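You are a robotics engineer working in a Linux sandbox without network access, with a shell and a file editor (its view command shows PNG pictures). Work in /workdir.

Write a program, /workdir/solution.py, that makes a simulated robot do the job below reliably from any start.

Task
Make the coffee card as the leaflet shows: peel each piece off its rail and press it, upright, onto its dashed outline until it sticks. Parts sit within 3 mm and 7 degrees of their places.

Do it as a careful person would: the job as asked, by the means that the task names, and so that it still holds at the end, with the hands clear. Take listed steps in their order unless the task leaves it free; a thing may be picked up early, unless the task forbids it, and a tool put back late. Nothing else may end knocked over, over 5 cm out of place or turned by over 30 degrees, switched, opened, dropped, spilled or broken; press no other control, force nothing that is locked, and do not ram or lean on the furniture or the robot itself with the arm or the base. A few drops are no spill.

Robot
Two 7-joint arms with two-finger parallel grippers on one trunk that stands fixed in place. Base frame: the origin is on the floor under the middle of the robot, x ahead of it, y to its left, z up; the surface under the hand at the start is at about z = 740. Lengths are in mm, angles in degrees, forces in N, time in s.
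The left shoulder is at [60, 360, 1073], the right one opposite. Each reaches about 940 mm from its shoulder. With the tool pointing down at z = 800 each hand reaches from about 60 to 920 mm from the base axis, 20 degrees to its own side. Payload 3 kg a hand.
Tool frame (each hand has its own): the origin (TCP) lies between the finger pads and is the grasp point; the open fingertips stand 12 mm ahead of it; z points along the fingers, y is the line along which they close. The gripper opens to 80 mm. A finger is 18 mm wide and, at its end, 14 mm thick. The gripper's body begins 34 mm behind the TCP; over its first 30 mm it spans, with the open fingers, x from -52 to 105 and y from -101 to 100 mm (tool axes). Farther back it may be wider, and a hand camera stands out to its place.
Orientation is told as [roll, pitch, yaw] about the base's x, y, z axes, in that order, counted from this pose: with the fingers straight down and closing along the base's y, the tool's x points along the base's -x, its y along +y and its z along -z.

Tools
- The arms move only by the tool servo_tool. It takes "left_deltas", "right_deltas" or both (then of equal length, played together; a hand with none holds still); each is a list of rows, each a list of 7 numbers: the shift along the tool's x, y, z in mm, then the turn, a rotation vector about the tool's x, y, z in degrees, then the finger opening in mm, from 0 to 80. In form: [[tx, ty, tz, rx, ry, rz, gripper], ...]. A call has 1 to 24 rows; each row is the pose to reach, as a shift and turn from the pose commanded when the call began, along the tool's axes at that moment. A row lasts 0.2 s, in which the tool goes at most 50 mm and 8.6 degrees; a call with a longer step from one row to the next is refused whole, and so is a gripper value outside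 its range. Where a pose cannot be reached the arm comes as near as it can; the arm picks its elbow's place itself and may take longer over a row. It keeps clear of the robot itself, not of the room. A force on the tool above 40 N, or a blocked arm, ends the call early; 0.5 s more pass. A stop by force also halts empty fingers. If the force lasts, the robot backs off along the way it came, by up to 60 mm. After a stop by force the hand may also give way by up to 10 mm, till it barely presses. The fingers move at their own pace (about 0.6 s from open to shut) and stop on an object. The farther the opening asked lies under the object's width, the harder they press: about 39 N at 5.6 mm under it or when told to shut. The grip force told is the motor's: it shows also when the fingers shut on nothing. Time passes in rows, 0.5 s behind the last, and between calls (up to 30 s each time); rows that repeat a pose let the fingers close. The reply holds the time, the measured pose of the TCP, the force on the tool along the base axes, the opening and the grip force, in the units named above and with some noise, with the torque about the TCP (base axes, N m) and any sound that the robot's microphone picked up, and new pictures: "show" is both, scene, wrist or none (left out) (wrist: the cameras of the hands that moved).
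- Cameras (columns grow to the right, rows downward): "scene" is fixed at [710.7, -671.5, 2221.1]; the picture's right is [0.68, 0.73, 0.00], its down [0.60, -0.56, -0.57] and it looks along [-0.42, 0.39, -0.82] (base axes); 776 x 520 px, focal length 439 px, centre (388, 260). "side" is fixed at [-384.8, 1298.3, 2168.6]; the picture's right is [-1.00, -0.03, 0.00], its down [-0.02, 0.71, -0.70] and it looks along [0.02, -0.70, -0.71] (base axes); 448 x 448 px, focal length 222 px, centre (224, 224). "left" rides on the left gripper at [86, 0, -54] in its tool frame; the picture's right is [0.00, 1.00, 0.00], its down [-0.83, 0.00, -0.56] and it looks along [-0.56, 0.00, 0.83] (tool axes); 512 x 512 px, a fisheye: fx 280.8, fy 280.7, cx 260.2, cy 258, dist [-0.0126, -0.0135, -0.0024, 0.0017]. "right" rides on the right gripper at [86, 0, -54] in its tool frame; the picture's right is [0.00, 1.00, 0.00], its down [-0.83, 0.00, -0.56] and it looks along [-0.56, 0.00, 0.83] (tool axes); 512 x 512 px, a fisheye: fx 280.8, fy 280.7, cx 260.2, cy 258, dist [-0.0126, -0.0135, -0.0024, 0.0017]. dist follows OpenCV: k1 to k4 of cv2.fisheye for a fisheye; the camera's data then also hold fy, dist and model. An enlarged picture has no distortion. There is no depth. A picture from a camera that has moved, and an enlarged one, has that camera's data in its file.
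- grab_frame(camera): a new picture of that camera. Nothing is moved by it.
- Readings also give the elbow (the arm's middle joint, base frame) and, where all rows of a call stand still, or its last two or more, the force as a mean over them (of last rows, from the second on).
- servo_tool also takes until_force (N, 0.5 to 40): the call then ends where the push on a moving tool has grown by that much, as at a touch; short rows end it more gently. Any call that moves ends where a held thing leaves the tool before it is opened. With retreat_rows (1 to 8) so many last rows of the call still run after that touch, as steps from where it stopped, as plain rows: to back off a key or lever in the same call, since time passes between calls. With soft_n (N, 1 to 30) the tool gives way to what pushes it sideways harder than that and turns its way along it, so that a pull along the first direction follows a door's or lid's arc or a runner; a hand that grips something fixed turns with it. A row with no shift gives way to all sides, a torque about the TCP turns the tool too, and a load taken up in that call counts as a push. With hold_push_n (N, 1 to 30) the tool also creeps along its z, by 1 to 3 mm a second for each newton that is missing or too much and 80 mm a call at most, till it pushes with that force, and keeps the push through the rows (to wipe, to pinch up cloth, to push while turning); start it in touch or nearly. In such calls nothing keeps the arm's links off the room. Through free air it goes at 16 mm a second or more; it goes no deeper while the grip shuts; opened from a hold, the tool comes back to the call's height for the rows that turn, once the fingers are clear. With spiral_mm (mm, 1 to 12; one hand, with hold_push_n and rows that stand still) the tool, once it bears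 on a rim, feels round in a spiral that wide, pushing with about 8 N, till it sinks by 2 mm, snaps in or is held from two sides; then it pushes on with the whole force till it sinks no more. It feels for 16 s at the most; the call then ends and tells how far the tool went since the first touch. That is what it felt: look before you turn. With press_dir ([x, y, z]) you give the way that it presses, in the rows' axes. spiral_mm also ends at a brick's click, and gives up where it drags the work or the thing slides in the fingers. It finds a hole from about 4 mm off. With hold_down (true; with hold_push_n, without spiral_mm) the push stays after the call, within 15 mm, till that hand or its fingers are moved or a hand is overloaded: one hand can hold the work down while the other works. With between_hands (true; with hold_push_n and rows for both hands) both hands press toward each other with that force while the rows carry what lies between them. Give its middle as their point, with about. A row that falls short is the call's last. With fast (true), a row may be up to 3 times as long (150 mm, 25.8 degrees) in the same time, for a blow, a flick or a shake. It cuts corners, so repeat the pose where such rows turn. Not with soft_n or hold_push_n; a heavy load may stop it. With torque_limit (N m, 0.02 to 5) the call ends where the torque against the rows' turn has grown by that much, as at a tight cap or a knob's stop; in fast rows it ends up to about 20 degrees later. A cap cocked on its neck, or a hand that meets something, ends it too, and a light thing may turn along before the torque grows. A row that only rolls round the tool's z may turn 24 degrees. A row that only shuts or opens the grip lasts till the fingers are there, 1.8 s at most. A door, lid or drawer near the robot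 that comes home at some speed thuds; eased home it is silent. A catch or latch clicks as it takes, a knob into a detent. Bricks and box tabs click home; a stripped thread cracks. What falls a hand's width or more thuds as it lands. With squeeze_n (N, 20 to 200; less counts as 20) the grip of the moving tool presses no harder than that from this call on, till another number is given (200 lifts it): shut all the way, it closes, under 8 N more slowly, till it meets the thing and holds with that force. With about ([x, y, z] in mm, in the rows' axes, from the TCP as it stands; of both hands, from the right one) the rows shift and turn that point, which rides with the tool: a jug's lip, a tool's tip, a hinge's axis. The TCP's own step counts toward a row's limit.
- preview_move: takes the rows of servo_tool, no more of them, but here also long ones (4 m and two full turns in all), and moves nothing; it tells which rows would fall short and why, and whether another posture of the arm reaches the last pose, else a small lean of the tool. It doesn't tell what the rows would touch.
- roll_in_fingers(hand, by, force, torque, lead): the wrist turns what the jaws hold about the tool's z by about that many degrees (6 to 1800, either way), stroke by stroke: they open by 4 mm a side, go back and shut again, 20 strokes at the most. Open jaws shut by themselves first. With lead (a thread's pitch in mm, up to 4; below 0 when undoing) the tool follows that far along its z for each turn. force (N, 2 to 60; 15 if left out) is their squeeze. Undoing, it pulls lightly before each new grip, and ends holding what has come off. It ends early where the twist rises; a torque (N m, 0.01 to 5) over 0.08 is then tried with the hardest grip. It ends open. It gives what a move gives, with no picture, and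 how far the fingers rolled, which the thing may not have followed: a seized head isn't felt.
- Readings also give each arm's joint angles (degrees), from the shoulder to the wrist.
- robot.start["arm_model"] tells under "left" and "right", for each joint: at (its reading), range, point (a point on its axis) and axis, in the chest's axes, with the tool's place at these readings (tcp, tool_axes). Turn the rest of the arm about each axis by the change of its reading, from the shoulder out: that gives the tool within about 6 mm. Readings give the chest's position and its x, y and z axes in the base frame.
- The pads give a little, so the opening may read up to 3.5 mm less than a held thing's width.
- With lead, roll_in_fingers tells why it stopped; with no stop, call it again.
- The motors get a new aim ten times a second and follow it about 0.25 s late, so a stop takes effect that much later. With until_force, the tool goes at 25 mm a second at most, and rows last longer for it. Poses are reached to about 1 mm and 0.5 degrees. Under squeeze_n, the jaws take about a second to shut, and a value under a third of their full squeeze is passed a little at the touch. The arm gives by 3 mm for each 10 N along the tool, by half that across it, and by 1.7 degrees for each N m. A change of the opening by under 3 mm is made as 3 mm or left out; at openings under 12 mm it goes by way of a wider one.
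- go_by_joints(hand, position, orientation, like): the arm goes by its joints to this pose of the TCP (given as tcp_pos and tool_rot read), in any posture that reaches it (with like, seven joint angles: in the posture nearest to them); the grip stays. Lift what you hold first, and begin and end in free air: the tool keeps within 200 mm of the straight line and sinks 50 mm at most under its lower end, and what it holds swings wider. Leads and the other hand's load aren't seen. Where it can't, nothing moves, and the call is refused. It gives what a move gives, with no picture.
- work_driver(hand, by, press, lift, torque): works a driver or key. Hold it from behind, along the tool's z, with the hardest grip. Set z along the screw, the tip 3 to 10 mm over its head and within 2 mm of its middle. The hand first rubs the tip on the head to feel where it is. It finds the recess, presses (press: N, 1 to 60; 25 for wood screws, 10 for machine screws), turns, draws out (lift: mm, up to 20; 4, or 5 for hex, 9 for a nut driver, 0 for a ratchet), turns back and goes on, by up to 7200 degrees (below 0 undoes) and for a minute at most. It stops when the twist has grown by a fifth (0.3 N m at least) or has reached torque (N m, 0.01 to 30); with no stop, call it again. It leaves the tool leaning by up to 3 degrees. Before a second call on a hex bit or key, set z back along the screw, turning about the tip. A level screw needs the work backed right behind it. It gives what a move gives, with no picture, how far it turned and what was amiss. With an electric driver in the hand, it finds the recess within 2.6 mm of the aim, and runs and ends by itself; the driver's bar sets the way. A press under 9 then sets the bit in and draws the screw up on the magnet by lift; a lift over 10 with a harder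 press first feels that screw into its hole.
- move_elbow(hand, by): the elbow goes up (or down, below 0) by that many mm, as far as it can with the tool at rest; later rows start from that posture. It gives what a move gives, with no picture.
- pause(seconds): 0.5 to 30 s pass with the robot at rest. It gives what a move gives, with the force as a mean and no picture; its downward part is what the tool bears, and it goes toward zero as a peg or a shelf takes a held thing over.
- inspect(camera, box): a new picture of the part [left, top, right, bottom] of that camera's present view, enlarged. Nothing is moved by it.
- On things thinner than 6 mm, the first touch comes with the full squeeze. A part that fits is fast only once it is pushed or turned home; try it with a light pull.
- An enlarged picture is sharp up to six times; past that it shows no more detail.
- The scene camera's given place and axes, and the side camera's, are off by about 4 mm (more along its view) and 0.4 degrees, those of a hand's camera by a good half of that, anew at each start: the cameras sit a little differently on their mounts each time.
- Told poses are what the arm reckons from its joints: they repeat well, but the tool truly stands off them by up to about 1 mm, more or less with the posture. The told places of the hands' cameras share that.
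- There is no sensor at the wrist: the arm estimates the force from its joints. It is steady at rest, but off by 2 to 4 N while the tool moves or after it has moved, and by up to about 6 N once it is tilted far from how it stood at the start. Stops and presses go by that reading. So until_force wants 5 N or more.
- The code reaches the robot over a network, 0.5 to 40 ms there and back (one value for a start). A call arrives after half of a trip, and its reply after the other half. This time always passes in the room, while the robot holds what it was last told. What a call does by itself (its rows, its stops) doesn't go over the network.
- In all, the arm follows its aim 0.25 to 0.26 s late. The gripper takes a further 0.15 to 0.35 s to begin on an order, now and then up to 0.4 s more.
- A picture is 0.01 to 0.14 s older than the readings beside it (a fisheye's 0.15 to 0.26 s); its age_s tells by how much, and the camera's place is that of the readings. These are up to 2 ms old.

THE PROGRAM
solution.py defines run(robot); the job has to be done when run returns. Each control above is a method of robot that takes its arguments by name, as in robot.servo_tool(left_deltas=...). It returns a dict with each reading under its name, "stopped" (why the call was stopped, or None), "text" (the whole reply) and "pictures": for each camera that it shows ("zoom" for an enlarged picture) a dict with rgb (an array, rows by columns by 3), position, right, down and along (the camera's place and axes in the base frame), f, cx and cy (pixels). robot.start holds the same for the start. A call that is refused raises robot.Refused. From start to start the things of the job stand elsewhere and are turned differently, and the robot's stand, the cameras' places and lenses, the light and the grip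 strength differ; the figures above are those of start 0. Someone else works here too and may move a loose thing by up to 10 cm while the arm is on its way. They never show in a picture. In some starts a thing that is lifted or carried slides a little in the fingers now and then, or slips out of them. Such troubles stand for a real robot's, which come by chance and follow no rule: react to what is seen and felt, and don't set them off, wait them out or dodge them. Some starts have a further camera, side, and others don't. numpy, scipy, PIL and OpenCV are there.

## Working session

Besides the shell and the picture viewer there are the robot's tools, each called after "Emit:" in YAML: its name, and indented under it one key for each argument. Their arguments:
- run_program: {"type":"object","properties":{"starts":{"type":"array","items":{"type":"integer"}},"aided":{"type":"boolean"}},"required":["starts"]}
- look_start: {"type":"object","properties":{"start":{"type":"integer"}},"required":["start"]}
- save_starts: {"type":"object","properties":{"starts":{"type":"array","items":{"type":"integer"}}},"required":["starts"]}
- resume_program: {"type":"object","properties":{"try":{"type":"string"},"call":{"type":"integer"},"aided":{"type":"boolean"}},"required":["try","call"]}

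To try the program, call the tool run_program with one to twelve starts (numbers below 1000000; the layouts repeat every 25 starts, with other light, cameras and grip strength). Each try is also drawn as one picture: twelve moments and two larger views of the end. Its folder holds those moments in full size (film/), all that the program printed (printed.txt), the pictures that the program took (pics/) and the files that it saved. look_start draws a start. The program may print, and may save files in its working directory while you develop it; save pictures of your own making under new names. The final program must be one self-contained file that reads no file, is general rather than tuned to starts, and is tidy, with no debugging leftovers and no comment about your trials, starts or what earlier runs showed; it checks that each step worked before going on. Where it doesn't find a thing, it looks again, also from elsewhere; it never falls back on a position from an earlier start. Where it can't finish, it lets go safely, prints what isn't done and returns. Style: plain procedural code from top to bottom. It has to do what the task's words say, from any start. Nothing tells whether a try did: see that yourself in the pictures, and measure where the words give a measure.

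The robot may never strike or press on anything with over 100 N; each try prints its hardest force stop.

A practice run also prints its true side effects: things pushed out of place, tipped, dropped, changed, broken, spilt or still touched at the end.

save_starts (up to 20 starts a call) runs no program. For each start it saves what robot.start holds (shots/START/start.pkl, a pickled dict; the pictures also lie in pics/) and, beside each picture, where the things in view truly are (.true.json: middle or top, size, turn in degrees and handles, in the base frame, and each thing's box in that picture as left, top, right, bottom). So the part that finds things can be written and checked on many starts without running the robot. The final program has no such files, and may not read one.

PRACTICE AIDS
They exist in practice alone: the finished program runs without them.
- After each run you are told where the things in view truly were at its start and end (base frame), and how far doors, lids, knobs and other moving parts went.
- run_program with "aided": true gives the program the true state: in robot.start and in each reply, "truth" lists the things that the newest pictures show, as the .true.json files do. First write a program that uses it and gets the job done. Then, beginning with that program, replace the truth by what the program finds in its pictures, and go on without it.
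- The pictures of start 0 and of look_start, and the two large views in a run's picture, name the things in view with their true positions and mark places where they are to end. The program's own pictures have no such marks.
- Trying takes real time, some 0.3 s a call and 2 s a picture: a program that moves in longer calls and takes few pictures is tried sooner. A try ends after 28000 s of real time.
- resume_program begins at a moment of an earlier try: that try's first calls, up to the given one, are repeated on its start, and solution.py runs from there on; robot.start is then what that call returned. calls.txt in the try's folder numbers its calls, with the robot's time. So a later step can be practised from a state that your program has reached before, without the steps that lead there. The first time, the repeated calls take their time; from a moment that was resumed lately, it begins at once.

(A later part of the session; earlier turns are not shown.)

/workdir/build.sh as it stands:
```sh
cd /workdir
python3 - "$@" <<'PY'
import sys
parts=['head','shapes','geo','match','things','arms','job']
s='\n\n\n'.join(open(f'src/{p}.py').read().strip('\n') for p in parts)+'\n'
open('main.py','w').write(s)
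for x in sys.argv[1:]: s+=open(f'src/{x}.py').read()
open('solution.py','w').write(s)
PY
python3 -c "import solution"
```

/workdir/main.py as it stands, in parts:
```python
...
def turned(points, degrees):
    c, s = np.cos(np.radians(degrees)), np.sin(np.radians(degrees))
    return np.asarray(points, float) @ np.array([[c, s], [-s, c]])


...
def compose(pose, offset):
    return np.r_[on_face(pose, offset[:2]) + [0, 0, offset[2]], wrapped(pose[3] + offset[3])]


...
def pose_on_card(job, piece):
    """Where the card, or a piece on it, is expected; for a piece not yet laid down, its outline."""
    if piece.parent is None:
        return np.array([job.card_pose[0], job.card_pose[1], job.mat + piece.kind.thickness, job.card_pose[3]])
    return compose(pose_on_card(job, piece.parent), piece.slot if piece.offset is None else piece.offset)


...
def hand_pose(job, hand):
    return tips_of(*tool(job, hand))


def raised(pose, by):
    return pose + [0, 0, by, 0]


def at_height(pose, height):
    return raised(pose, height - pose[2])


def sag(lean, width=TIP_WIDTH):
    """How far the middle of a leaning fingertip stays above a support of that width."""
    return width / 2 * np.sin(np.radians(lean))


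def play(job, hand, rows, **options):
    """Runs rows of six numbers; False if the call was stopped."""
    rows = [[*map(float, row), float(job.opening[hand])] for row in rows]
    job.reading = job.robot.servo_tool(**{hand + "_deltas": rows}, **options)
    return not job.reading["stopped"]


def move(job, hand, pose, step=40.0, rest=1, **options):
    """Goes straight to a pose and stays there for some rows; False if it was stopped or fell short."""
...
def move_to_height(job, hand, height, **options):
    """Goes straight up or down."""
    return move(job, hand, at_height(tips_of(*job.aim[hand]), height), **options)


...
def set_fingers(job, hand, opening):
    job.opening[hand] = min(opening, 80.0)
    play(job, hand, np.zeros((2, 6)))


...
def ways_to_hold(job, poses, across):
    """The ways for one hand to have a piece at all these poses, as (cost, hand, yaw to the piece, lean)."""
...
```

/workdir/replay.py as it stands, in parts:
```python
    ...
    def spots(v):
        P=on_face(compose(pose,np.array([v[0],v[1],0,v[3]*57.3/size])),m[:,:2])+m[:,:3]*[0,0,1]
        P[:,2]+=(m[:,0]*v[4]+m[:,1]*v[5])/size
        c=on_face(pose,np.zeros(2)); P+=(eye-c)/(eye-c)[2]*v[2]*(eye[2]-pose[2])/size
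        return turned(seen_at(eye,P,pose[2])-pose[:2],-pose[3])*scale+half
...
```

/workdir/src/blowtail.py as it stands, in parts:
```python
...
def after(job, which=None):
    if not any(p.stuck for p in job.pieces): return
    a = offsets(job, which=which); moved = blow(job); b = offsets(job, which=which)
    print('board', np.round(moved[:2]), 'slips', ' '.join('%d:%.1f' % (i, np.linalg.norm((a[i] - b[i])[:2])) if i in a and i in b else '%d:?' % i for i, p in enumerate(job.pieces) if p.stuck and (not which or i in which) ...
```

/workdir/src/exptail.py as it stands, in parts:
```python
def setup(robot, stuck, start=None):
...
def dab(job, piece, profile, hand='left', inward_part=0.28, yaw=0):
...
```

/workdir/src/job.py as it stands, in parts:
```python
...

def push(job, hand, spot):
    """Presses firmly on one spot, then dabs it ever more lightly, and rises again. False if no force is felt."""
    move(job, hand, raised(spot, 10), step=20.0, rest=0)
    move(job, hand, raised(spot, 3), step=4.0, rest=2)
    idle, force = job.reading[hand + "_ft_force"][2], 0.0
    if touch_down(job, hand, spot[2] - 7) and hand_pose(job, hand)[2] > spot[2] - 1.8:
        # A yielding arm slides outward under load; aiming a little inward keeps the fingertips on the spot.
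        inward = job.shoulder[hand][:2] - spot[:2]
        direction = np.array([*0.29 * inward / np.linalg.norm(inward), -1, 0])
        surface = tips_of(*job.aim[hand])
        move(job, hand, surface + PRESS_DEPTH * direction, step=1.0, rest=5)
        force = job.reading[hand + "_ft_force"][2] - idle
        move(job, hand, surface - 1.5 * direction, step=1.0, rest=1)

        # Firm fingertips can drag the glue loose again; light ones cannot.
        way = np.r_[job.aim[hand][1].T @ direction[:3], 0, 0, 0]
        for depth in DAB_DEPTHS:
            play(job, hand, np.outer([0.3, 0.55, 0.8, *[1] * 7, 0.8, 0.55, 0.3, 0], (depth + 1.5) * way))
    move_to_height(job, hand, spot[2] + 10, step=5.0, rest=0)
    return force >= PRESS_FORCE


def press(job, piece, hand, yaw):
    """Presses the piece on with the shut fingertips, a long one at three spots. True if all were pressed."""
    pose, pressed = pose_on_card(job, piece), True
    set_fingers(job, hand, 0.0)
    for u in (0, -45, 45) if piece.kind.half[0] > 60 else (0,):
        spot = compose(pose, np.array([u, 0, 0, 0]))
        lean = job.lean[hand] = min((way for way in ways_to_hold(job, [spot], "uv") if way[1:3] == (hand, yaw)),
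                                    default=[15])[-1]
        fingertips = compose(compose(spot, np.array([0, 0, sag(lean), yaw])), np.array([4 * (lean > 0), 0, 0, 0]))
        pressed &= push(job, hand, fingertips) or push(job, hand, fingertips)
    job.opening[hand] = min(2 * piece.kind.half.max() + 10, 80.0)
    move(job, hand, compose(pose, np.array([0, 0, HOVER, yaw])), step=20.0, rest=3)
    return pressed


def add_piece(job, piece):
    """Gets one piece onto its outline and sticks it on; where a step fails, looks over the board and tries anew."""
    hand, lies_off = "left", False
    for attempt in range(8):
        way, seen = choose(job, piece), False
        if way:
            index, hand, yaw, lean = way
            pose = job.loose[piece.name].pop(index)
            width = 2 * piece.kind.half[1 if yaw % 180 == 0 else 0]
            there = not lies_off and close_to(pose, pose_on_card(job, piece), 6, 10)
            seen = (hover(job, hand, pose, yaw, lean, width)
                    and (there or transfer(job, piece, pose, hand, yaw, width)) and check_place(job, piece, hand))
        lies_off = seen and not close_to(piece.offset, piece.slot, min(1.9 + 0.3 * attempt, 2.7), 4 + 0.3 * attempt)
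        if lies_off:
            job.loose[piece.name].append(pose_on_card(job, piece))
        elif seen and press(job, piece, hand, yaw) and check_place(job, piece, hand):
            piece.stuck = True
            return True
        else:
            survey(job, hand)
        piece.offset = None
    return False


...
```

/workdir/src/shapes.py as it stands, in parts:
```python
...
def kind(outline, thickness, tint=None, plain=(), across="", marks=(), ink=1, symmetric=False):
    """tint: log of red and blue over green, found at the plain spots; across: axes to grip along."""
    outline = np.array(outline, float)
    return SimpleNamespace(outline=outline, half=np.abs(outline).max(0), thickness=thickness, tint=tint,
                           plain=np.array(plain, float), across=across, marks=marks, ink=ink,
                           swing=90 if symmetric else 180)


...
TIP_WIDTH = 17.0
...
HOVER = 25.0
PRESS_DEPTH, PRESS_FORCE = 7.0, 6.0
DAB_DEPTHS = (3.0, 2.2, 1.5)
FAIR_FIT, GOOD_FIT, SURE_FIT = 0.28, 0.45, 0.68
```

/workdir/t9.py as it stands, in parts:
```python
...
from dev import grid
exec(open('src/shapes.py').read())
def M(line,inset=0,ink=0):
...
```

```bash
cd /workdir && python3 - <<'E'
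import re
L=open('runs/062_start18/log.txt').read().split('\n')
def show(name,t0,t1):
    print('--',name)
    for l in L:
        if not l.strip(): continue
        try: t=float(l.split()[0])
        except: continue
        if t0<=t<=t1 and (('fit '+name) in l and ',' not in l.split('[')[1].split(']')[0] or 'BLOW' in l): print(re.sub(r' +',' ',l).split(' dz')[0][:100], '| guess', l.split('guess')[-1].split(']')[0][-7:] if 'guess' in l else '')
show('red cup',1020,1228); show('yellow cup',2405,2614); show('red cup',3420,3626)
print([l[:150] for l in L if 'BLOW' in l and 'None' not in l])
E
```

```text
-- red cup
1027.5 fit red cup pic 50 [0.75] [655.59, 106.16, 757.0, -89.53] | guess  -89.79
1036.0 fit red cup pic 53 [0.75] [655.17, 106.14, 757.0, -89.52] | guess , -89.5
1049.8 fit red cup pic 55 [0.74] [654.94, 105.51, 757.0, -89.48] | guess  -89.52
1059.1 fit red cup pic 57 [0.77] [655.19, 105.32, 757.0, -89.47] | guess  -89.47
1091.2 fit red cup pic 58 [0.77] [655.13, 104.98, 757.0, -89.47] | guess  -89.47
1210.2 BLOW [-1.15, -136.05, -0.8, -0.0] None | guess 
1226.7 fit red cup pic 81 [0.77] [655.33, 72.56, 757.0, -89.55] | guess  -89.55
-- yellow cup
2411.6 fit yellow cup pic 264 [0.73] [655.98, -66.19, 757.0, -87.25] | guess  -87.35
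2529.9 fit yellow cup pic 278 [0.75] [656.06, -67.05, 757.0, -87.43] | guess  -96.27
2543.3 fit yellow cup pic 280 [0.74] [656.05, -67.28, 757.0, -87.05] | guess  -87.43
2551.9 fit yellow cup pic 282 [0.74] [656.05, -67.67, 757.0, -87.12] | guess  -86.87
2583.6 fit yellow cup pic 283 [0.74] [656.34, -67.25, 757.0, -87.06] | guess  -87.03
2595.5 BLOW [-0.64, 135.02, -0.1, 0.0] None | guess 
2613.2 fit yellow cup pic 294 [0.75] [656.34, -31.66, 757.0, -87.46] | guess  -78.71
-- red cup
3422.7 fit red cup pic 408 [0.76] [653.63, 105.85, 757.0, -86.16] | guess , -86.0
3430.7 fit red cup pic 411 [0.75] [653.61, 105.86, 757.0, -86.11] | guess  -86.12
3445.1 fit red cup pic 413 [0.76] [653.39, 106.09, 757.0, -86.12] | guess  -86.11
3453.6 fit red cup pic 415 [0.76] [653.6, 106.5, 757.0, -86.16] | guess  -86.12
3481.4 fit red cup pic 416 [0.75] [653.75, 106.65, 757.0, -86.06] | guess  -86.04
3608.7 BLOW [-0.23, -135.09, -0.5, 0.2] None | guess 
3625.3 fit red cup pic 437 [0.75] [654.21, 74.34, 757.0, -85.81] | guess  -85.94
[' 788.8 BLOW [0.04, -107.93, 0.2, 0.6] stopped in row 3 (left hand): the force on the tool passed its limit at 48 N (the readings are from after the st', '1793.5 BLOW [-0.05, 105.22, -0.7, -0.2] stopped in row 3 (right hand): the force on the tool passed its limit at 58 N (the readings are from after the']
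```

```bash
cd /workdir && cp -r src src_062 && python3 - <<'E'
s=open('src/job.py').read()
a=s.index('def push(job'); b=s.index('def add_piece')
s=s[:a]+'''def push(job, hand, spot):
    """Dabs one spot, from a bare touch up to a firm press. False if nothing bears the press at that height."""
    move(job, hand, raised(spot, 10), step=20.0, rest=0)
    move(job, hand, raised(spot, DAB_LIFT), step=4.0, rest=3)
    idle, pressed = job.reading[hand + "_ft_force"][2], False

    # A yielding arm slides outward under load; aiming a little inward keeps the fingertips on the spot.
    inward = job.shoulder[hand][:2] - spot[:2]
    inward *= 0.29 / np.linalg.norm(inward)
    for depth in DAB_DEPTHS:
        row = np.r_[job.aim[hand][1].T @ [*max(depth, 0) * inward, -DAB_LIFT - depth], 0, 0, 0]
        play(job, hand, [row] * 4)
        force, height = job.reading[hand + "_ft_force"][2] - idle, hand_pose(job, hand)[2]
        play(job, hand, [-row] * 2)
        if force > PRESS_FORCE:
            pressed = height > spot[2] - 1.8
            break
    move_to_height(job, hand, spot[2] + 10, step=5.0, rest=0)
    return pressed


def press(job, piece, hand, yaw):
    """Presses the piece on with the low edge of the shut, leaning fingertips, a long one at three spots."""
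    pose, pressed = pose_on_card(job, piece), True
    set_fingers(job, hand, 0.0)
    for u in (0, -45, 45) if piece.kind.half[0] > 60 else (0,):
        spot = compose(pose, np.r_[turned([TIP_WIDTH / 2, 0], yaw) + [u, 0], 0, 0])
        ways = [way for way in ways_to_hold(job, [spot], "uv") if way[1:3] == (hand, yaw) and way[3] > 0]
        job.lean[hand] = min(ways, default=[15])[-1]
        fingertips = compose(spot, np.array([0, 0, sag(job.lean[hand]), yaw]))
        pressed &= push(job, hand, fingertips) or push(job, hand, fingertips)
    job.opening[hand] = min(2 * piece.kind.half.max() + 10, 80.0)
    move(job, hand, compose(pose, np.array([0, 0, HOVER, yaw])), step=20.0, rest=3)
    return pressed


'''+s[b:]
open('src/job.py','w').write(s)
s=open('src/shapes.py').read()
s=s.replace('''PRESS_DEPTH, PRESS_FORCE = 7.0, 6.0
DAB_DEPTHS = (3.0, 2.2, 1.5)
''','''PRESS_FORCE = 9.0
DAB_LIFT = 2.2
DAB_DEPTHS = (-0.8, -0.4, 0.0, 0.4, 0.8, 1.2, 1.6, 2.0, 2.5, 3.1, 4.0, 5.2, 6.6, 8.0, 9.5, 11.0)
''')
open('src/shapes.py','w').write(s)
E
cat > dabs.py <<'E'
import re,sys,glob,numpy as np
for d in sorted(glob.glob(f'runs/{sys.argv[1]}*')):
    L=open(d+'/log.txt').read().split('\n'); print(d)
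    name=''; seq=None; out=[]
    for i,l in enumerate(L):
        if l and not l.startswith(' ') and not l[0].isdigit(): name=l
        if 'press ...' in l:
            rows=[]; j=i+1
            while 'press =>' not in L[j]:
                m=re.findall(r'\[([^\]]*)\]',L[j]); rows.append((int(L[j].split()[2]),[list(map(float,x.split(','))) for x in m[:3]])); j+=1
            s=''; k=0
            while k<len(rows)-2:
                if rows[k+1][0]==4 and rows[k+2][0]==2 and rows[k][0]>=4:
                    idle=rows[k][1][2][2]; f=[]; k+=1
                    while k<len(rows)-1 and rows[k][0]==4 and rows[k+1][0]==2 and abs(rows[k][1][1][2])<6: f.append(rows[k][1][2][2]-idle); last=rows[k][1][1]; k+=2
                    s+=' '+''.join('%x'%min(15,max(0,round(x))) for x in f)+'@%.1f'%(last[2]+2.2)
                else: k+=1
            print(' ',name[:22].ljust(22),s)
E
sh build.sh devtail blowtail
```

```text
(no output)
```

Emit:
run_program:
  starts: [19,20,21,22]

```text
start 19: the program ran to its end; ended at 1095 s after 865 calls; force stops 0; side effects: none; picture: runs/063_start19/film.png
truly, at the start (base frame, mm): tan ribbed panel middle [680.0, 235.0, 760.0], turned -90.0 degrees; white lower panel middle [585.0, 235.0, 760.0], turned -90.0 degrees; red cup cutout middle [595.0, -215.0, 761.0], turned -90.0 degrees; steam cutout middle [680.0, -216.0, 761.0], turned -90.0 degrees; small heart cutout middle [760.0, -215.0, 761.0], turned -90.0 degrees; teal cup cutout middle [595.0, -270.0, 761.0], turned -90.0 degrees; steam cutout middle [680.0, -271.0, 761.0], turned -90.0 degrees; small heart cutout middle [760.0, -270.0, 761.0], turned -90.0 degrees; yellow cup cutout middle [595.0, -160.0, 761.0], turned -90.0 degrees;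 steam cutout middle [680.0, -161.0, 761.0], turned -90.0 degrees; small heart cutout middle [760.0, -160.0, 761.0], turned -90.0 degrees; oval coffee label middle [770.0, 280.0, 761.0], turned -90.0 degrees; pink greeting banner middle [770.0, 190.0, 761.0], turned -90.0 degrees; large brown card middle [680.0, 10.0, 751.0], turned -90.0 degrees; green project board middle [680.0, 10.0, 749.0], turned -90.0 degrees; coffee card leaflet middle [955.0, 21.0, 873.0], turned -89.0 degrees
truly, at the end (base frame, mm): tan ribbed panel middle [709.0, -24.0, 753.0], turned -89.0 degrees; white lower panel middle [648.0, -26.0, 753.0], turned -90.0 degrees; red cup cutout middle [653.0, 40.0, 755.0], turned -90.0 degrees; steam cutout middle [699.0, 42.0, 755.0], turned -90.0 degrees; small heart cutout middle [654.0, -51.0, 758.0], turned -90.0 degrees; teal cup cutout middle [654.0, -53.0, 755.0], turned -90.0 degrees; steam cutout middle [700.0, -51.0, 755.0], turned -89.0 degrees; small heart cutout middle [653.0, 41.0, 758.0], turned -89.0 degrees; yellow cup cutout middle [654.0, -91.0, 755.0], turned -90.0 degrees; steam cutout middle [700.0, -88.0, 755.0], turned -89.0 degrees; small heart cutout middle [654.0, -90.0, 758.0], turned -89.0 degrees; oval coffee label middle [653.0, -7.0, 755.0], turned -90.0 degrees; pink greeting banner middle [720.0, -4.0, 755.0], turned -90.0 degrees; large brown card middle [678.0, -26.0, 751.0], turned -90.0 degrees; green project board middle [679.0, -26.0, 749.0], turned -90.0 degrees; coffee card leaflet middle [955.0, 21.0, 873.0], turned -89.0 degrees
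board [ -0. -35.] slips 0:0.2 1:0.1 2:0.1 3:0.1 4:0.1 5:0.1 6:0.0 7:0.2 8:0.2 9:0.2 10:0.0 11:0.0 12:0.0
S S

start 20: the program ran to its end; ended at 1140 s after 880 calls; force stops 1, the hardest at 56 N; side effects: none; picture: runs/063_start20/film.png
truly, at the start (base frame, mm): tan ribbed panel middle [680.0, 285.0, 760.0], turned -90.0 degrees; white lower panel middle [585.0, 285.0, 760.0], turned -90.0 degrees; red cup cutout middle [595.0, -165.0, 761.0], turned -90.0 degrees; steam cutout middle [680.0, -166.0, 761.0], turned -90.0 degrees; small heart cutout middle [760.0, -165.0, 761.0], turned -90.0 degrees; teal cup cutout middle [595.0, -220.0, 761.0], turned -90.0 degrees; steam cutout middle [680.0, -221.0, 761.0], turned -90.0 degrees; small heart cutout middle [760.0, -220.0, 761.0], turned -90.0 degrees; yellow cup cutout middle [595.0, -110.0, 761.0], turned -90.0 degrees; steam cutout middle [680.0, -111.0, 761.0], turned -90.0 degrees; small heart cutout middle [760.0, -110.0, 761.0], turned -90.0 degrees; oval coffee label middle [770.0, 330.0, 761.0], turned -90.0 degrees; pink greeting banner middle [770.0, 240.0, 761.0], turned -90.0 degrees; large brown card middle [680.0, 60.0, 751.0], turned -90.0 degrees; green project board middle [680.0, 60.0, 749.0], turned -90.0 degrees
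truly, at the end (base frame, mm): tan ribbed panel middle [710.0, 51.0, 753.0], turned -90.0 degrees; white lower panel middle [650.0, 51.0, 753.0], turned -90.0 degrees; red cup cutout middle [657.0, 116.0, 755.0], turned -91.0 degrees; steam cutout middle [701.0, -14.0, 755.0], turned -90.0 degrees; small heart cutout middle [657.0, 118.0, 758.0], turned -91.0 degrees; teal cup cutout middle [655.0, 23.0, 755.0], turned -90.0 degrees; steam cutout middle [701.0, 25.0, 755.0], turned -90.0 degrees; small heart cutout middle [654.0, 24.0, 758.0], turned -89.0 degrees; yellow cup cutout middle [655.0, -14.0, 755.0], turned -90.0 degrees; steam cutout middle [701.0, 116.0, 755.0], turned -90.0 degrees; small heart cutout middle [655.0, -12.0, 758.0], turned -91.0 degrees; oval coffee label middle [656.0, 70.0, 755.0], turned -90.0 degrees; pink greeting banner middle [722.0, 70.0, 755.0], turned -90.0 degrees; large brown card middle [680.0, 51.0, 751.0], turned -90.0 degrees; green project board middle [680.0, 51.0, 749.0], turned -90.0 degrees; coffee card leaflet middle [956.0, 32.0, 873.0], turned -88.0 degrees
board [-0. -8.] slips 0:0.2 1:0.2 2:0.1 3:0.0 4:0.1 5:0.1 6:0.0 7:0.1 8:1.6 9:0.0 10:0.0 11:0.0 12:0.0
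S LINEFAIL S S

start 21: the program ran to its end; ended at 1095 s after 870 calls; force stops 0; side effects: none; picture: runs/063_start21/film.png
truly, at the start (base frame, mm): tan ribbed panel middle [680.0, 285.0, 760.0], turned -90.0 degrees; white lower panel middle [585.0, 285.0, 760.0], turned -90.0 degrees; red cup cutout middle [595.0, -165.0, 761.0], turned -90.0 degrees; steam cutout middle [680.0, -166.0, 761.0], turned -90.0 degrees; teal cup cutout middle [595.0, -220.0, 761.0], turned -90.0 degrees; steam cutout middle [680.0, -221.0, 761.0], turned -90.0 degrees; small heart cutout middle [760.0, -220.0, 761.0], turned -90.0 degrees; yellow cup cutout middle [595.0, -110.0, 761.0], turned -90.0 degrees; steam cutout middle [680.0, -111.0, 761.0], turned -90.0 degrees; oval coffee label middle [770.0, 330.0, 761.0], turned -90.0 degrees; pink greeting banner middle [770.0, 240.0, 761.0], turned -90.0 degrees; large brown card middle [680.0, 60.0, 751.0], turned -90.0 degrees; green project board middle [680.0, 60.0, 749.0], turned -90.0 degrees
truly, at the end (base frame, mm): tan ribbed panel middle [710.0, 26.0, 753.0], turned -90.0 degrees; white lower panel middle [649.0, 25.0, 753.0], turned -90.0 degrees; red cup cutout middle [655.0, 91.0, 755.0], turned -90.0 degrees; steam cutout middle [700.0, -1.0, 755.0], turned -89.0 degrees; small heart cutout middle [654.0, 92.0, 758.0], turned -89.0 degrees; teal cup cutout middle [654.0, -3.0, 755.0], turned -90.0 degrees; steam cutout middle [701.0, -37.0, 755.0], turned -89.0 degrees; small heart cutout middle [653.0, -2.0, 758.0], turned -89.0 degrees; yellow cup cutout middle [655.0, -40.0, 755.0], turned -90.0 degrees; steam cutout middle [700.0, 92.0, 755.0], turned -90.0 degrees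; small heart cutout middle [655.0, -39.0, 758.0], turned -89.0 degrees; oval coffee label middle [654.0, 44.0, 755.0], turned -90.0 degrees; pink greeting banner middle [721.0, 46.0, 755.0], turned -89.0 degrees; large brown card middle [679.0, 26.0, 751.0], turned -90.0 degrees; green project board middle [680.0, 26.0, 749.0], turned -90.0 degrees; coffee card leaflet middle [960.0, -70.0, 873.0], turned -86.0 degrees
board [  0. -36.] slips 0:0.2 1:0.1 2:0.2 3:0.1 4:0.1 5:0.1 6:0.1 7:0.1 8:0.2 9:0.1 10:0.0 11:0.0 12:0.0
S S

start 22: the program ran to its end; ended at 1090 s after 877 calls; force stops 0; side effects: none; picture: runs/063_start22/film.png
truly, at the start (base frame, mm): tan ribbed panel middle [680.0, 235.0, 760.0], turned -90.0 degrees; white lower panel middle [585.0, 235.0, 760.0], turned -90.0 degrees; red cup cutout middle [595.0, -215.0, 761.0], turned -90.0 degrees; steam cutout middle [680.0, -216.0, 761.0], turned -90.0 degrees; small heart cutout middle [760.0, -215.0, 761.0], turned -90.0 degrees; teal cup cutout middle [595.0, -270.0, 761.0], turned -90.0 degrees; steam cutout middle [680.0, -271.0, 761.0], turned -90.0 degrees; small heart cutout middle [760.0, -270.0, 761.0], turned -90.0 degrees; yellow cup cutout middle [595.0, -160.0, 761.0], turned -90.0 degrees; steam cutout middle [680.0, -161.0, 761.0], turned -90.0 degrees; small heart cutout middle [760.0, -160.0, 761.0], turned -90.0 degrees; oval coffee label middle [770.0, 280.0, 761.0], turned -90.0 degrees; pink greeting banner middle [770.0, 190.0, 761.0], turned -90.0 degrees; large brown card middle [680.0, 10.0, 751.0], turned -90.0 degrees; green project board middle [680.0, 10.0, 749.0], turned -90.0 degrees
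truly, at the end (base frame, mm): tan ribbed panel middle [709.0, -23.0, 753.0], turned -90.0 degrees; white lower panel middle [648.0, -23.0, 753.0], turned -90.0 degrees; red cup cutout middle [654.0, 43.0, 755.0], turned -91.0 degrees; steam cutout middle [701.0, 44.0, 755.0], turned -90.0 degrees; small heart cutout middle [653.0, -49.0, 758.0], turned -91.0 degrees; teal cup cutout middle [653.0, -50.0, 755.0], turned -90.0 degrees; steam cutout middle [700.0, -86.0, 755.0], turned -90.0 degrees; small heart cutout middle [655.0, 44.0, 758.0], turned -91.0 degrees; yellow cup cutout middle [653.0, -88.0, 755.0], turned -90.0 degrees; steam cutout middle [700.0, -50.0, 755.0], turned -90.0 degrees; small heart cutout middle [653.0, -85.0, 758.0], turned -90.0 degrees; oval coffee label middle [653.0, -3.0, 755.0], turned -91.0 degrees; pink greeting banner middle [721.0, -3.0, 755.0], turned -91.0 degrees; large brown card middle [679.0, -23.0, 751.0], turned -90.0 degrees; green project board middle [679.0, -23.0, 749.0], turned -90.0 degrees; blue project board middle [785.0, 10.0, 581.0], turned -90.0 degrees
board [  1. -34.] slips 0:0.3 1:0.0 2:0.0 3:0.1 4:0.1 5:0.2 6:0.1 7:0.1 8:0.2 9:0.2 10:0.0 11:0.0 12:0.0
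S S
```

```bash
cd /workdir; python3 dabs.py 063; cat runs/063_start20/sum.txt | cut -c1-330
```

```text
runs/063_start19
  white panel l/0/0       01222344568a@-0.4 000122245479b@-0.5 00014335447a@-0.5
  tan panel l/0/0         0001112355589b@-0.8 0000332344588b@-0.7 0100113233589@-0.6
  yellow cup r/180/0      000023224369b@-0.7
  teal cup r/180/0        002234434579b@-0.6
  red cup r/180/0         0000223333579@-0.5
  banner l/0/0            000143455679@-0.5
  oval l/0/0              00012233556a@-0.7
  steam r/90/0            0000244654589@-0.3
  steam r/90/0            110123333578a@-0.5
  steam r/90/0            0000112435678c@-0.5
  heart r/180/0           0001132223569@-0.9
  heart r/180/0           001024345588b@-0.8
  heart r/180/0           000022434589c@-0.5
runs/063_start20
  white panel l/0/0       000235245649@-0.4 112121255779@-0.5 100011322459c@-0.6
  tan panel l/0/0         10002333454b@-0.4 021314324669@-0.4 0000021424579@-0.5
  yellow cup r/180/0      0000002124368b@-0.9
  teal cup r/180/0        000001222247a@-0.8
  red cup l/0/0           10011224569@-0.7
  banner l/0/0            0013123465689e@-0.6
  oval l/0/0              001100244449@-0.6
  steam l/90/0            001112323568a@-0.8
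  steam r/90/0            0000002123578c@-0.7
  steam r/90/0            000123454579@-0.5
  heart r/180/0           0001022323578a@-0.4
  heart r/180/0           001111333358a@-0.5
  heart r/180/0           0000011334489@-0.8
runs/063_start21
  white panel l/0/0       0000010134478d@-0.7 001012436679b@-0.6 000000122546b@-0.5
  tan panel l/0/0         000211336468a@-0.4 0000001134558c@-0.6 102021153446a@-0.6
  yellow cup r/180/0      212122344589@-0.4
  teal cup r/180/0        000001223367a@-0.3
  red cup l/0/0           001221337688d@-0.6
  banner l/0/0            0000012211357a@-0.6
  oval l/0/0              000001362468c@-0.4
  steam l/90/0            000002355488a@-0.7
  steam r/90/0            000001333459@-0.4
  steam r/90/0            0000002134477a@-0.3
  heart r/180/0           0000011123468a@-0.7
  heart r/180/0           001021333568a@-0.6
  heart r/180/0           0000112344679@-0.6
runs/063_start22
  white panel l/0/0       10022445457a@-0.4 10002323667a@-0.4 0000200213378a@-0.7
  tan panel l/0/0         2100233344489@-0.8 0000002222489c@-0.8 0000113231558a@-0.8
  yellow cup r/180/0      000023233457b@-0.5
  teal cup r/180/0        00000111223889@-0.5
  red cup r/180/0         000000112335a@-0.7
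  banner l/0/0            0001111223588c@-0.4
  oval l/0/0              0000013454788d@-0.7
  steam r/90/0            1022333333469@-0.4
  steam r/90/0            001114434568a@-0.6
  steam r/90/0            0101223224679c@-0.8
  heart r/180/0           0000112233579b@-0.7
  heart r/180/0           000013453358b@-0.7
  heart r/180/0           112223565689@-0.8
S 
white panel l/0/0 -0.2,1.0,-0.0 P -0.3,1.0,-0.0 
tan panel l/0/0 LINEFAIL S 
tan panel l/0/0 -0.0,-0.3,0.0 P -0.2,-0.5,0.2 
yellow cup r/180/0 -0.6,-0.3,0.1 P -0.7,-0.3,0.2 
teal cup r/180/0 -0.0,-0.2,0.3 P -0.0,-0.1,0.2 
red cup l/0/0 -0.3,0.6,-0.4 P -0.2,0.6,-0.5 
banner l/0/0 -0.5,-0.2,0.4 P -0.4,-0.3,0.4 
oval l/0/0 -1.2,-0.2,-0.4 P -1.1,-0.1,0.0 
steam l/90/0 0.9,-0.3,0.2 P 0.7,-0.3,0.1 
steam r/90/0 0.6,0.1,0.3 P 0.9,0.0,0.0 
steam r/90/0 1.0,-0.2,0.1 P 0.9,-0.2,0.1 
heart r/180/0 0.2,0.5,-0.9 P 0.2,0.5,-0.9 
heart r/180/0 0.7,-0.4,1.1 P 0.7,-0.4,1.1 
heart r/180/0 0.0,0.1,-1.3 P 0.0,0.1,-1.3 -0.2,0.6,0.1 -0.3,-0.8,0.1 -0.5,-0.3,0.1 0.1,-0.1,0.1 -0.4,0.6,-0.5 -0.2,-0.1,0.3 -1.2,-0.2,0.1 0.8,-0.2,0.0 0.8,-0.1,0.4 0.9,-0.2,0.1 0.1,0.5,-0.1 0.7,-0.5,2.0 -0.1,0.1,-0.5 S -0.4,0.5,0.0 -0.3,-1.0,0.0 -0.5,-0.1,0.2 0.1,-0.2,0.2 -0.3,0.6,-0.5 -0.2,-0.1,0.4 -1.2,-0.3,-0.0 0.7,-0.3,-0.0 
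```

```bash
cd /workdir && python3 - <<'E'
import re
L=open('runs/063_start20/log.txt').read().split('\n')
idx=[i for i,l in enumerate(L) if 'press ...' in l]
i=idx[8]
j=max(k for k in range(i) if 'lay_down ...' in L[k])
while True:
    l=re.sub(r' +',' ',L[j]); 
    if ' fit ' not in l: print(re.sub(r'err \[[^]]*\] ','',l)[:110] if j>i+3 else l[:150])
    if j>i and 'check_place =>' in l: break
    j+=1
E
```

```text
 749.7 lay_down ...
 751.5 r 2 [702.6, 34.2, 767.4, 4.0] err [1.2, 0.0, -0.9, 0.0] F [1.3, 2.4, 0.8] gap 13.4 25.8 
 753.1 r 5 [702.0, 33.9, 757.3, 3.9] err [0.6, -0.3, -0.5, -0.1] F [0.8, 1.0, 0.6] gap 13.4 25.9 
 753.1 held steam pic 59 shift [0.5, -0.36, 0.0, 0.16] now [-0.02, 0.06, 3.0, -93.71]
 754.5 r 3 [701.3, 34.5, 753.6, 3.9] err [-0.1, 0.3, -0.7, -0.1] F [1.8, 1.3, 1.1] gap 13.4 25.2 
 754.5 lay_down => True 
 755.9 r 2 [701.6, 34.3, 753.7, 3.9] err [0.2, 0.1, -0.6, -0.1] F [2.0, 0.8, 0.2] gap 21.4 0.0 
 757.6 r 6 [701.5, 34.6, 783.2, 3.9] err [0.1, 0.3, -0.5, -0.1] F [1.3, 1.1, -1.6] gap 21.4 0.1 
 757.6 check_place ...
 757.6 check_place => True 0.6,0.1,0.3
 757.6 ERR steam right 4 0 arm 0.09 0.31 held -0.04 -1.06 parent -0.15 0.12 total -0.11 -0.63 turn 0.27 dz -0.7
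 757.6 press ...
 759.9 r 2 [701.5, 34.7, 783.2, 3.9] err [0.1, 0.4, -0.5, -0.1] F [1.4, 1.1, -1.7] gap 0.0 18.2 
 760.7 r 1 [709.7, 33.7, 768.3, 0.2] err [0.3, -0.2, 0.9, -0.1] F [0.3, 1.0, -1.4] gap 0.0 18.3 
 762.4 r 6 [709.4, 33.6, 759.3, 0.3] err [0.0, -0.3, -0.3, 0.0] F [0.6, 0.5, 1.2] gap 0.0 18.3 
 763.8 r 4 [709.8, 33.5, 758.3, 0.3] F [1.1, 0.9, 0.4] gap 0.0 18.0 
 764.7 r 2 [709.6, 33.7, 759.2, 0.3] F [1.6, 0.7, -0.4] gap 0.0 18.1 
 766.0 r 4 [709.6, 33.6, 757.8, 0.3] F [1.3, 1.3, -0.6] gap 0.0 18.5 
 767.0 r 2 [709.5, 33.8, 759.1, 0.3] F [1.1, 1.5, -1.3] gap 0.0 18.4 
 768.3 r 4 [709.4, 33.8, 756.8, 0.3] F [1.1, 1.8, 0.1] gap 0.0 18.7 
 769.3 r 2 [709.5, 33.9, 759.4, 0.3] F [0.7, 1.5, -0.3] gap 0.0 18.7 
 770.6 r 4 [709.5, 33.6, 757.0, 0.3] F [0.8, 0.4, -0.4] gap 0.0 18.0 
 771.6 r 2 [709.3, 33.9, 759.4, 0.3] F [0.9, 1.0, -1.7] gap 0.0 18.3 
 772.9 r 4 [709.4, 33.9, 756.7, 0.3] F [1.1, 0.3, 1.4] gap 0.0 18.5 
 773.9 r 2 [709.5, 33.8, 758.8, 0.3] F [1.3, 1.6, -1.2] gap 0.0 17.8 
 775.2 r 4 [709.4, 33.7, 756.8, 0.3] F [0.7, 1.5, 1.7] gap 0.0 18.3 
 776.2 r 2 [709.2, 33.9, 758.6, 0.3] F [0.8, 1.1, -0.4] gap 0.0 18.1 
 777.5 r 4 [709.4, 34.0, 756.8, 0.3] F [0.6, 0.5, 2.7] gap 0.0 18.4 
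 778.5 r 2 [709.2, 33.8, 759.4, 0.3] F [1.2, 2.4, -1.0] gap 0.0 18.5 
 779.8 r 4 [709.3, 33.7, 756.8, 0.3] F [2.5, 2.3, 2.4] gap 0.0 18.9 
 780.7 r 2 [709.0, 33.9, 758.9, 0.3] F [1.4, 1.2, -1.0] gap 0.0 18.5 
 782.1 r 4 [709.2, 33.9, 756.9, 0.3] F [2.7, 2.2, 2.9] gap 0.0 18.4 
 783.0 r 2 [709.4, 33.7, 758.8, 0.3] F [1.3, 1.0, -1.6] gap 0.0 18.6 
 784.4 r 4 [709.0, 33.8, 756.6, 0.3] F [0.4, 1.2, 4.0] gap 0.0 18.5 
 785.3 r 2 [709.1, 33.8, 758.8, 0.3] F [0.4, 1.7, -1.7] gap 0.0 18.1 
 786.7 r 4 [709.1, 33.8, 757.1, 0.3] F [0.3, 0.5, 6.3] gap 0.0 18.4 
 787.6 r 2 [709.4, 34.3, 759.3, 0.3] F [1.0, 1.4, -1.1] gap 0.0 18.4 
 789.0 r 4 [708.9, 33.9, 756.8, 0.3] F [-0.2, -0.1, 8.0] gap 0.0 17.7 
 789.9 r 2 [709.8, 33.7, 759.4, 0.3] F [-0.4, 1.4, -2.0] gap 0.0 19.0 
 791.3 r 4 [709.2, 33.5, 756.8, 0.3] F [-0.2, 2.5, 9.5] gap 0.0 18.7 
 792.2 r 2 [709.7, 33.9, 759.4, 0.3] F [0.8, 1.2, -0.1] gap 0.0 18.4 
 793.6 r 4 [709.5, 33.8, 756.8, 0.3] F [0.4, -0.1, 12.7] gap 0.0 18.7 
 794.5 r 2 [709.4, 34.0, 759.4, 0.3] F [0.2, 1.6, -0.3] gap 0.0 18.2 
 795.5 r 2 [709.7, 34.0, 767.3, 0.3] F [1.8, 1.5, -2.0] gap 0.0 18.2 
 796.8 r 4 [701.6, 34.0, 781.3, 0.3] F [2.1, 1.3, -1.0] gap 40.0 0.1 
 796.8 press => True P
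 796.8 check_place ...
 796.8 check_place => True 0.9,0.0,0.0
```

```bash
cd /workdir && awk '$2>783 && $2<797' runs/063_start20/calls.txt | cut -c1-40 | tr '\n' ';'; cat > src/exp1.py <<'E'


def run(robot):
    r = robot.servo_tool(right_deltas=[[0, 0, -z, 0, 0, 0, 0] for z in (1, 2, 4, 8, 14, 22, 30, 30)])
    job = setup(robot, 9, r)
    after(job, (7, 8))
E
sh build.sh devtail exptail blowtail loop exp1
```

```text
594 784.4 s servo_tool;595 785.3 s servo_tool;596 786.7 s servo_tool;597 787.6 s servo_tool;598 789.0 s servo_tool;599 789.9 s servo_tool;600 791.3 s servo_tool;601 792.2 s servo_tool;602 793.6 s servo_tool;603 794.5 s servo_tool;604 795.5 s servo_tool;605 796.8 s servo_tool;606 796.8 s inspect;
```

Emit:
resume_program:
  try: "063_start20"
  call: 595

```text
start 20: the program ran to its end; ended at 844 s after 41 calls; force stops 0; side effects: none; picture: runs/064_start20/film.png
truly, at the start (base frame, mm): tan ribbed panel middle [680.0, 285.0, 760.0], turned -90.0 degrees; white lower panel middle [585.0, 285.0, 760.0], turned -90.0 degrees; red cup cutout middle [595.0, -165.0, 761.0], turned -90.0 degrees; steam cutout middle [680.0, -166.0, 761.0], turned -90.0 degrees; small heart cutout middle [760.0, -165.0, 761.0], turned -90.0 degrees; teal cup cutout middle [595.0, -220.0, 761.0], turned -90.0 degrees; steam cutout middle [680.0, -221.0, 761.0], turned -90.0 degrees; small heart cutout middle [760.0, -220.0, 761.0], turned -90.0 degrees; yellow cup cutout middle [595.0, -110.0, 761.0], turned -90.0 degrees; steam cutout middle [680.0, -111.0, 761.0], turned -90.0 degrees; small heart cutout middle [760.0, -110.0, 761.0], turned -90.0 degrees; oval coffee label middle [770.0, 330.0, 761.0], turned -90.0 degrees; pink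 greeting banner middle [770.0, 240.0, 761.0], turned -90.0 degrees; large brown card middle [680.0, 60.0, 751.0], turned -90.0 degrees; green project board middle [680.0, 60.0, 749.0], turned -90.0 degrees
truly, at the end (base frame, mm): tan ribbed panel middle [711.0, 25.0, 753.0], turned -90.0 degrees; white lower panel middle [651.0, 25.0, 753.0], turned -90.0 degrees; red cup cutout middle [657.0, 90.0, 755.0], turned -91.0 degrees; steam cutout middle [681.0, -202.0, 761.0], turned -90.0 degrees; small heart cutout middle [761.0, -201.0, 761.0], turned -90.0 degrees; teal cup cutout middle [656.0, -3.0, 755.0], turned -90.0 degrees; steam cutout middle [702.0, -3.0, 755.0], turned -89.0 degrees; small heart cutout middle [761.0, -256.0, 761.0], turned -90.0 degrees; yellow cup cutout middle [656.0, -40.0, 755.0], turned -90.0 degrees; steam cutout middle [702.0, 90.0, 755.0], turned -90.0 degrees; small heart cutout middle [761.0, -146.0, 761.0], turned -90.0 degrees; oval coffee label middle [656.0, 44.0, 755.0], turned -90.0 degrees; pink greeting banner middle [722.0, 44.0, 755.0], turned -90.0 degrees; large brown card middle [681.0, 24.0, 751.0], turned -90.0 degrees; green project board middle [681.0, 24.0, 749.0], turned -90.0 degrees; coffee card leaflet middle [956.0, 32.0, 873.0], turned -88.0 degrees
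board [  0. -37.] slips 7:0.1 8:0.1
```

Emit:
resume_program:
  try: "063_start20"
  call: 603

```text
start 20: the program ran to its end; ended at 854 s after 41 calls; force stops 0; side effects: none; picture: runs/065_start20/film.png
truly, at the start (base frame, mm): tan ribbed panel middle [680.0, 285.0, 760.0], turned -90.0 degrees; white lower panel middle [585.0, 285.0, 760.0], turned -90.0 degrees; red cup cutout middle [595.0, -165.0, 761.0], turned -90.0 degrees; steam cutout middle [680.0, -166.0, 761.0], turned -90.0 degrees; small heart cutout middle [760.0, -165.0, 761.0], turned -90.0 degrees; teal cup cutout middle [595.0, -220.0, 761.0], turned -90.0 degrees; steam cutout middle [680.0, -221.0, 761.0], turned -90.0 degrees; small heart cutout middle [760.0, -220.0, 761.0], turned -90.0 degrees; yellow cup cutout middle [595.0, -110.0, 761.0], turned -90.0 degrees; steam cutout middle [680.0, -111.0, 761.0], turned -90.0 degrees; small heart cutout middle [760.0, -110.0, 761.0], turned -90.0 degrees; oval coffee label middle [770.0, 330.0, 761.0], turned -90.0 degrees; pink greeting banner middle [770.0, 240.0, 761.0], turned -90.0 degrees; large brown card middle [680.0, 60.0, 751.0], turned -90.0 degrees; green project board middle [680.0, 60.0, 749.0], turned -90.0 degrees
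truly, at the end (base frame, mm): tan ribbed panel middle [711.0, 25.0, 753.0], turned -90.0 degrees; white lower panel middle [651.0, 25.0, 753.0], turned -90.0 degrees; red cup cutout middle [657.0, 90.0, 755.0], turned -91.0 degrees; steam cutout middle [681.0, -202.0, 761.0], turned -90.0 degrees; small heart cutout middle [761.0, -201.0, 761.0], turned -90.0 degrees; teal cup cutout middle [656.0, -3.0, 755.0], turned -90.0 degrees; steam cutout middle [702.0, 0.0, 755.0], turned -89.0 degrees; small heart cutout middle [761.0, -256.0, 761.0], turned -90.0 degrees; yellow cup cutout middle [656.0, -40.0, 755.0], turned -90.0 degrees; steam cutout middle [702.0, 90.0, 755.0], turned -90.0 degrees; small heart cutout middle [761.0, -146.0, 761.0], turned -90.0 degrees; oval coffee label middle [656.0, 44.0, 755.0], turned -90.0 degrees; pink greeting banner middle [722.0, 44.0, 755.0], turned -90.0 degrees; large brown card middle [681.0, 24.0, 751.0], turned -90.0 degrees; green project board middle [681.0, 24.0, 749.0], turned -90.0 degrees; coffee card leaflet middle [956.0, 32.0, 873.0], turned -88.0 degrees
board [  1. -36.] slips 7:0.1 8:3.3
```

```bash
cd /workdir && python3 - <<'E'
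s=open('src/job.py').read()
a=s.index('def push(job'); b=s.index('def add_piece')
s=s[:a]+'''def dab(job, hand, spot, depths):
    """Dabs one spot ever deeper. Gives the height at which it bears a firm press, or None if it doesn't come to one."""
    move(job, hand, raised(spot, 10), step=20.0, rest=0)
    move(job, hand, raised(spot, DAB_LIFT), step=4.0, rest=3)
    idle, height = job.reading[hand + "_ft_force"][2], None

    # A yielding arm slides outward under load; aiming a little inward keeps the fingertips on the spot.
    inward = job.shoulder[hand][:2] - spot[:2]
    inward *= 0.29 / np.linalg.norm(inward)
    for depth in depths:
        row = np.r_[job.aim[hand][1].T @ [*max(depth, 0) * inward, -DAB_LIFT - depth], 0, 0, 0]
        play(job, hand, [row] * 4)
        if job.reading[hand + "_ft_force"][2] - idle > PRESS_FORCE:
            height = hand_pose(job, hand)[2]
        play(job, hand, [-row] * 2)
        if height is not None:
            break
    move_to_height(job, hand, spot[2] + 10, step=5.0, rest=0)
    return height


def press(job, piece, hand, yaw):
    """Presses the piece on with the low edge of the shut fingertips, a long one at three spots. True if it was felt.

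    Glue takes best under a light touch and a firm one may shear it, so light dabs come first and last.
    """
    pose, pressed = pose_on_card(job, piece), True
    set_fingers(job, hand, 0.0)
    for u in (-45, 45, 0) if piece.kind.half[0] > 60 else (0,):
        spot = compose(pose, np.r_[turned([TIP_WIDTH / 2, 0], yaw) + [u, 0], 0, 0])
        ways = [way for way in ways_to_hold(job, [spot], "uv") if way[1:3] == (hand, yaw) and way[3] > 0]
        job.lean[hand] = min(ways, default=[15])[-1]
        spot = compose(spot, np.array([0, 0, sag(job.lean[hand]), yaw]))
        height = dab(job, hand, spot, LIGHT_DABS + FIRM_DABS)
        pressed = pressed and height is not None and height > spot[2] - 1.8
    if pressed:
        dab(job, hand, at_height(spot, height), LIGHT_DABS)
    job.opening[hand] = min(2 * piece.kind.half.max() + 10, 80.0)
    move(job, hand, compose(pose, np.array([0, 0, HOVER, yaw])), step=20.0, rest=3)
    return pressed


'''+s[b:]
open('src/job.py','w').write(s)
s=open('src/shapes.py').read()
s=s.replace('''DAB_DEPTHS = (-0.8, -0.4, 0.0, 0.4, 0.8, 1.2, 1.6, 2.0, 2.5, 3.1, 4.0, 5.2, 6.6, 8.0, 9.5, 11.0)
''','''LIGHT_DABS = (-0.4, 0.0, 0.4, 0.8, 1.2, 1.6)
FIRM_DABS = (2.0, 2.5, 3.2, 4.4, 6.0, 7.5, 9.0, 10.5)
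''')
open('src/shapes.py','w').write(s)
E
sh build.sh devtail blowtail
```

```text
(no output)
```

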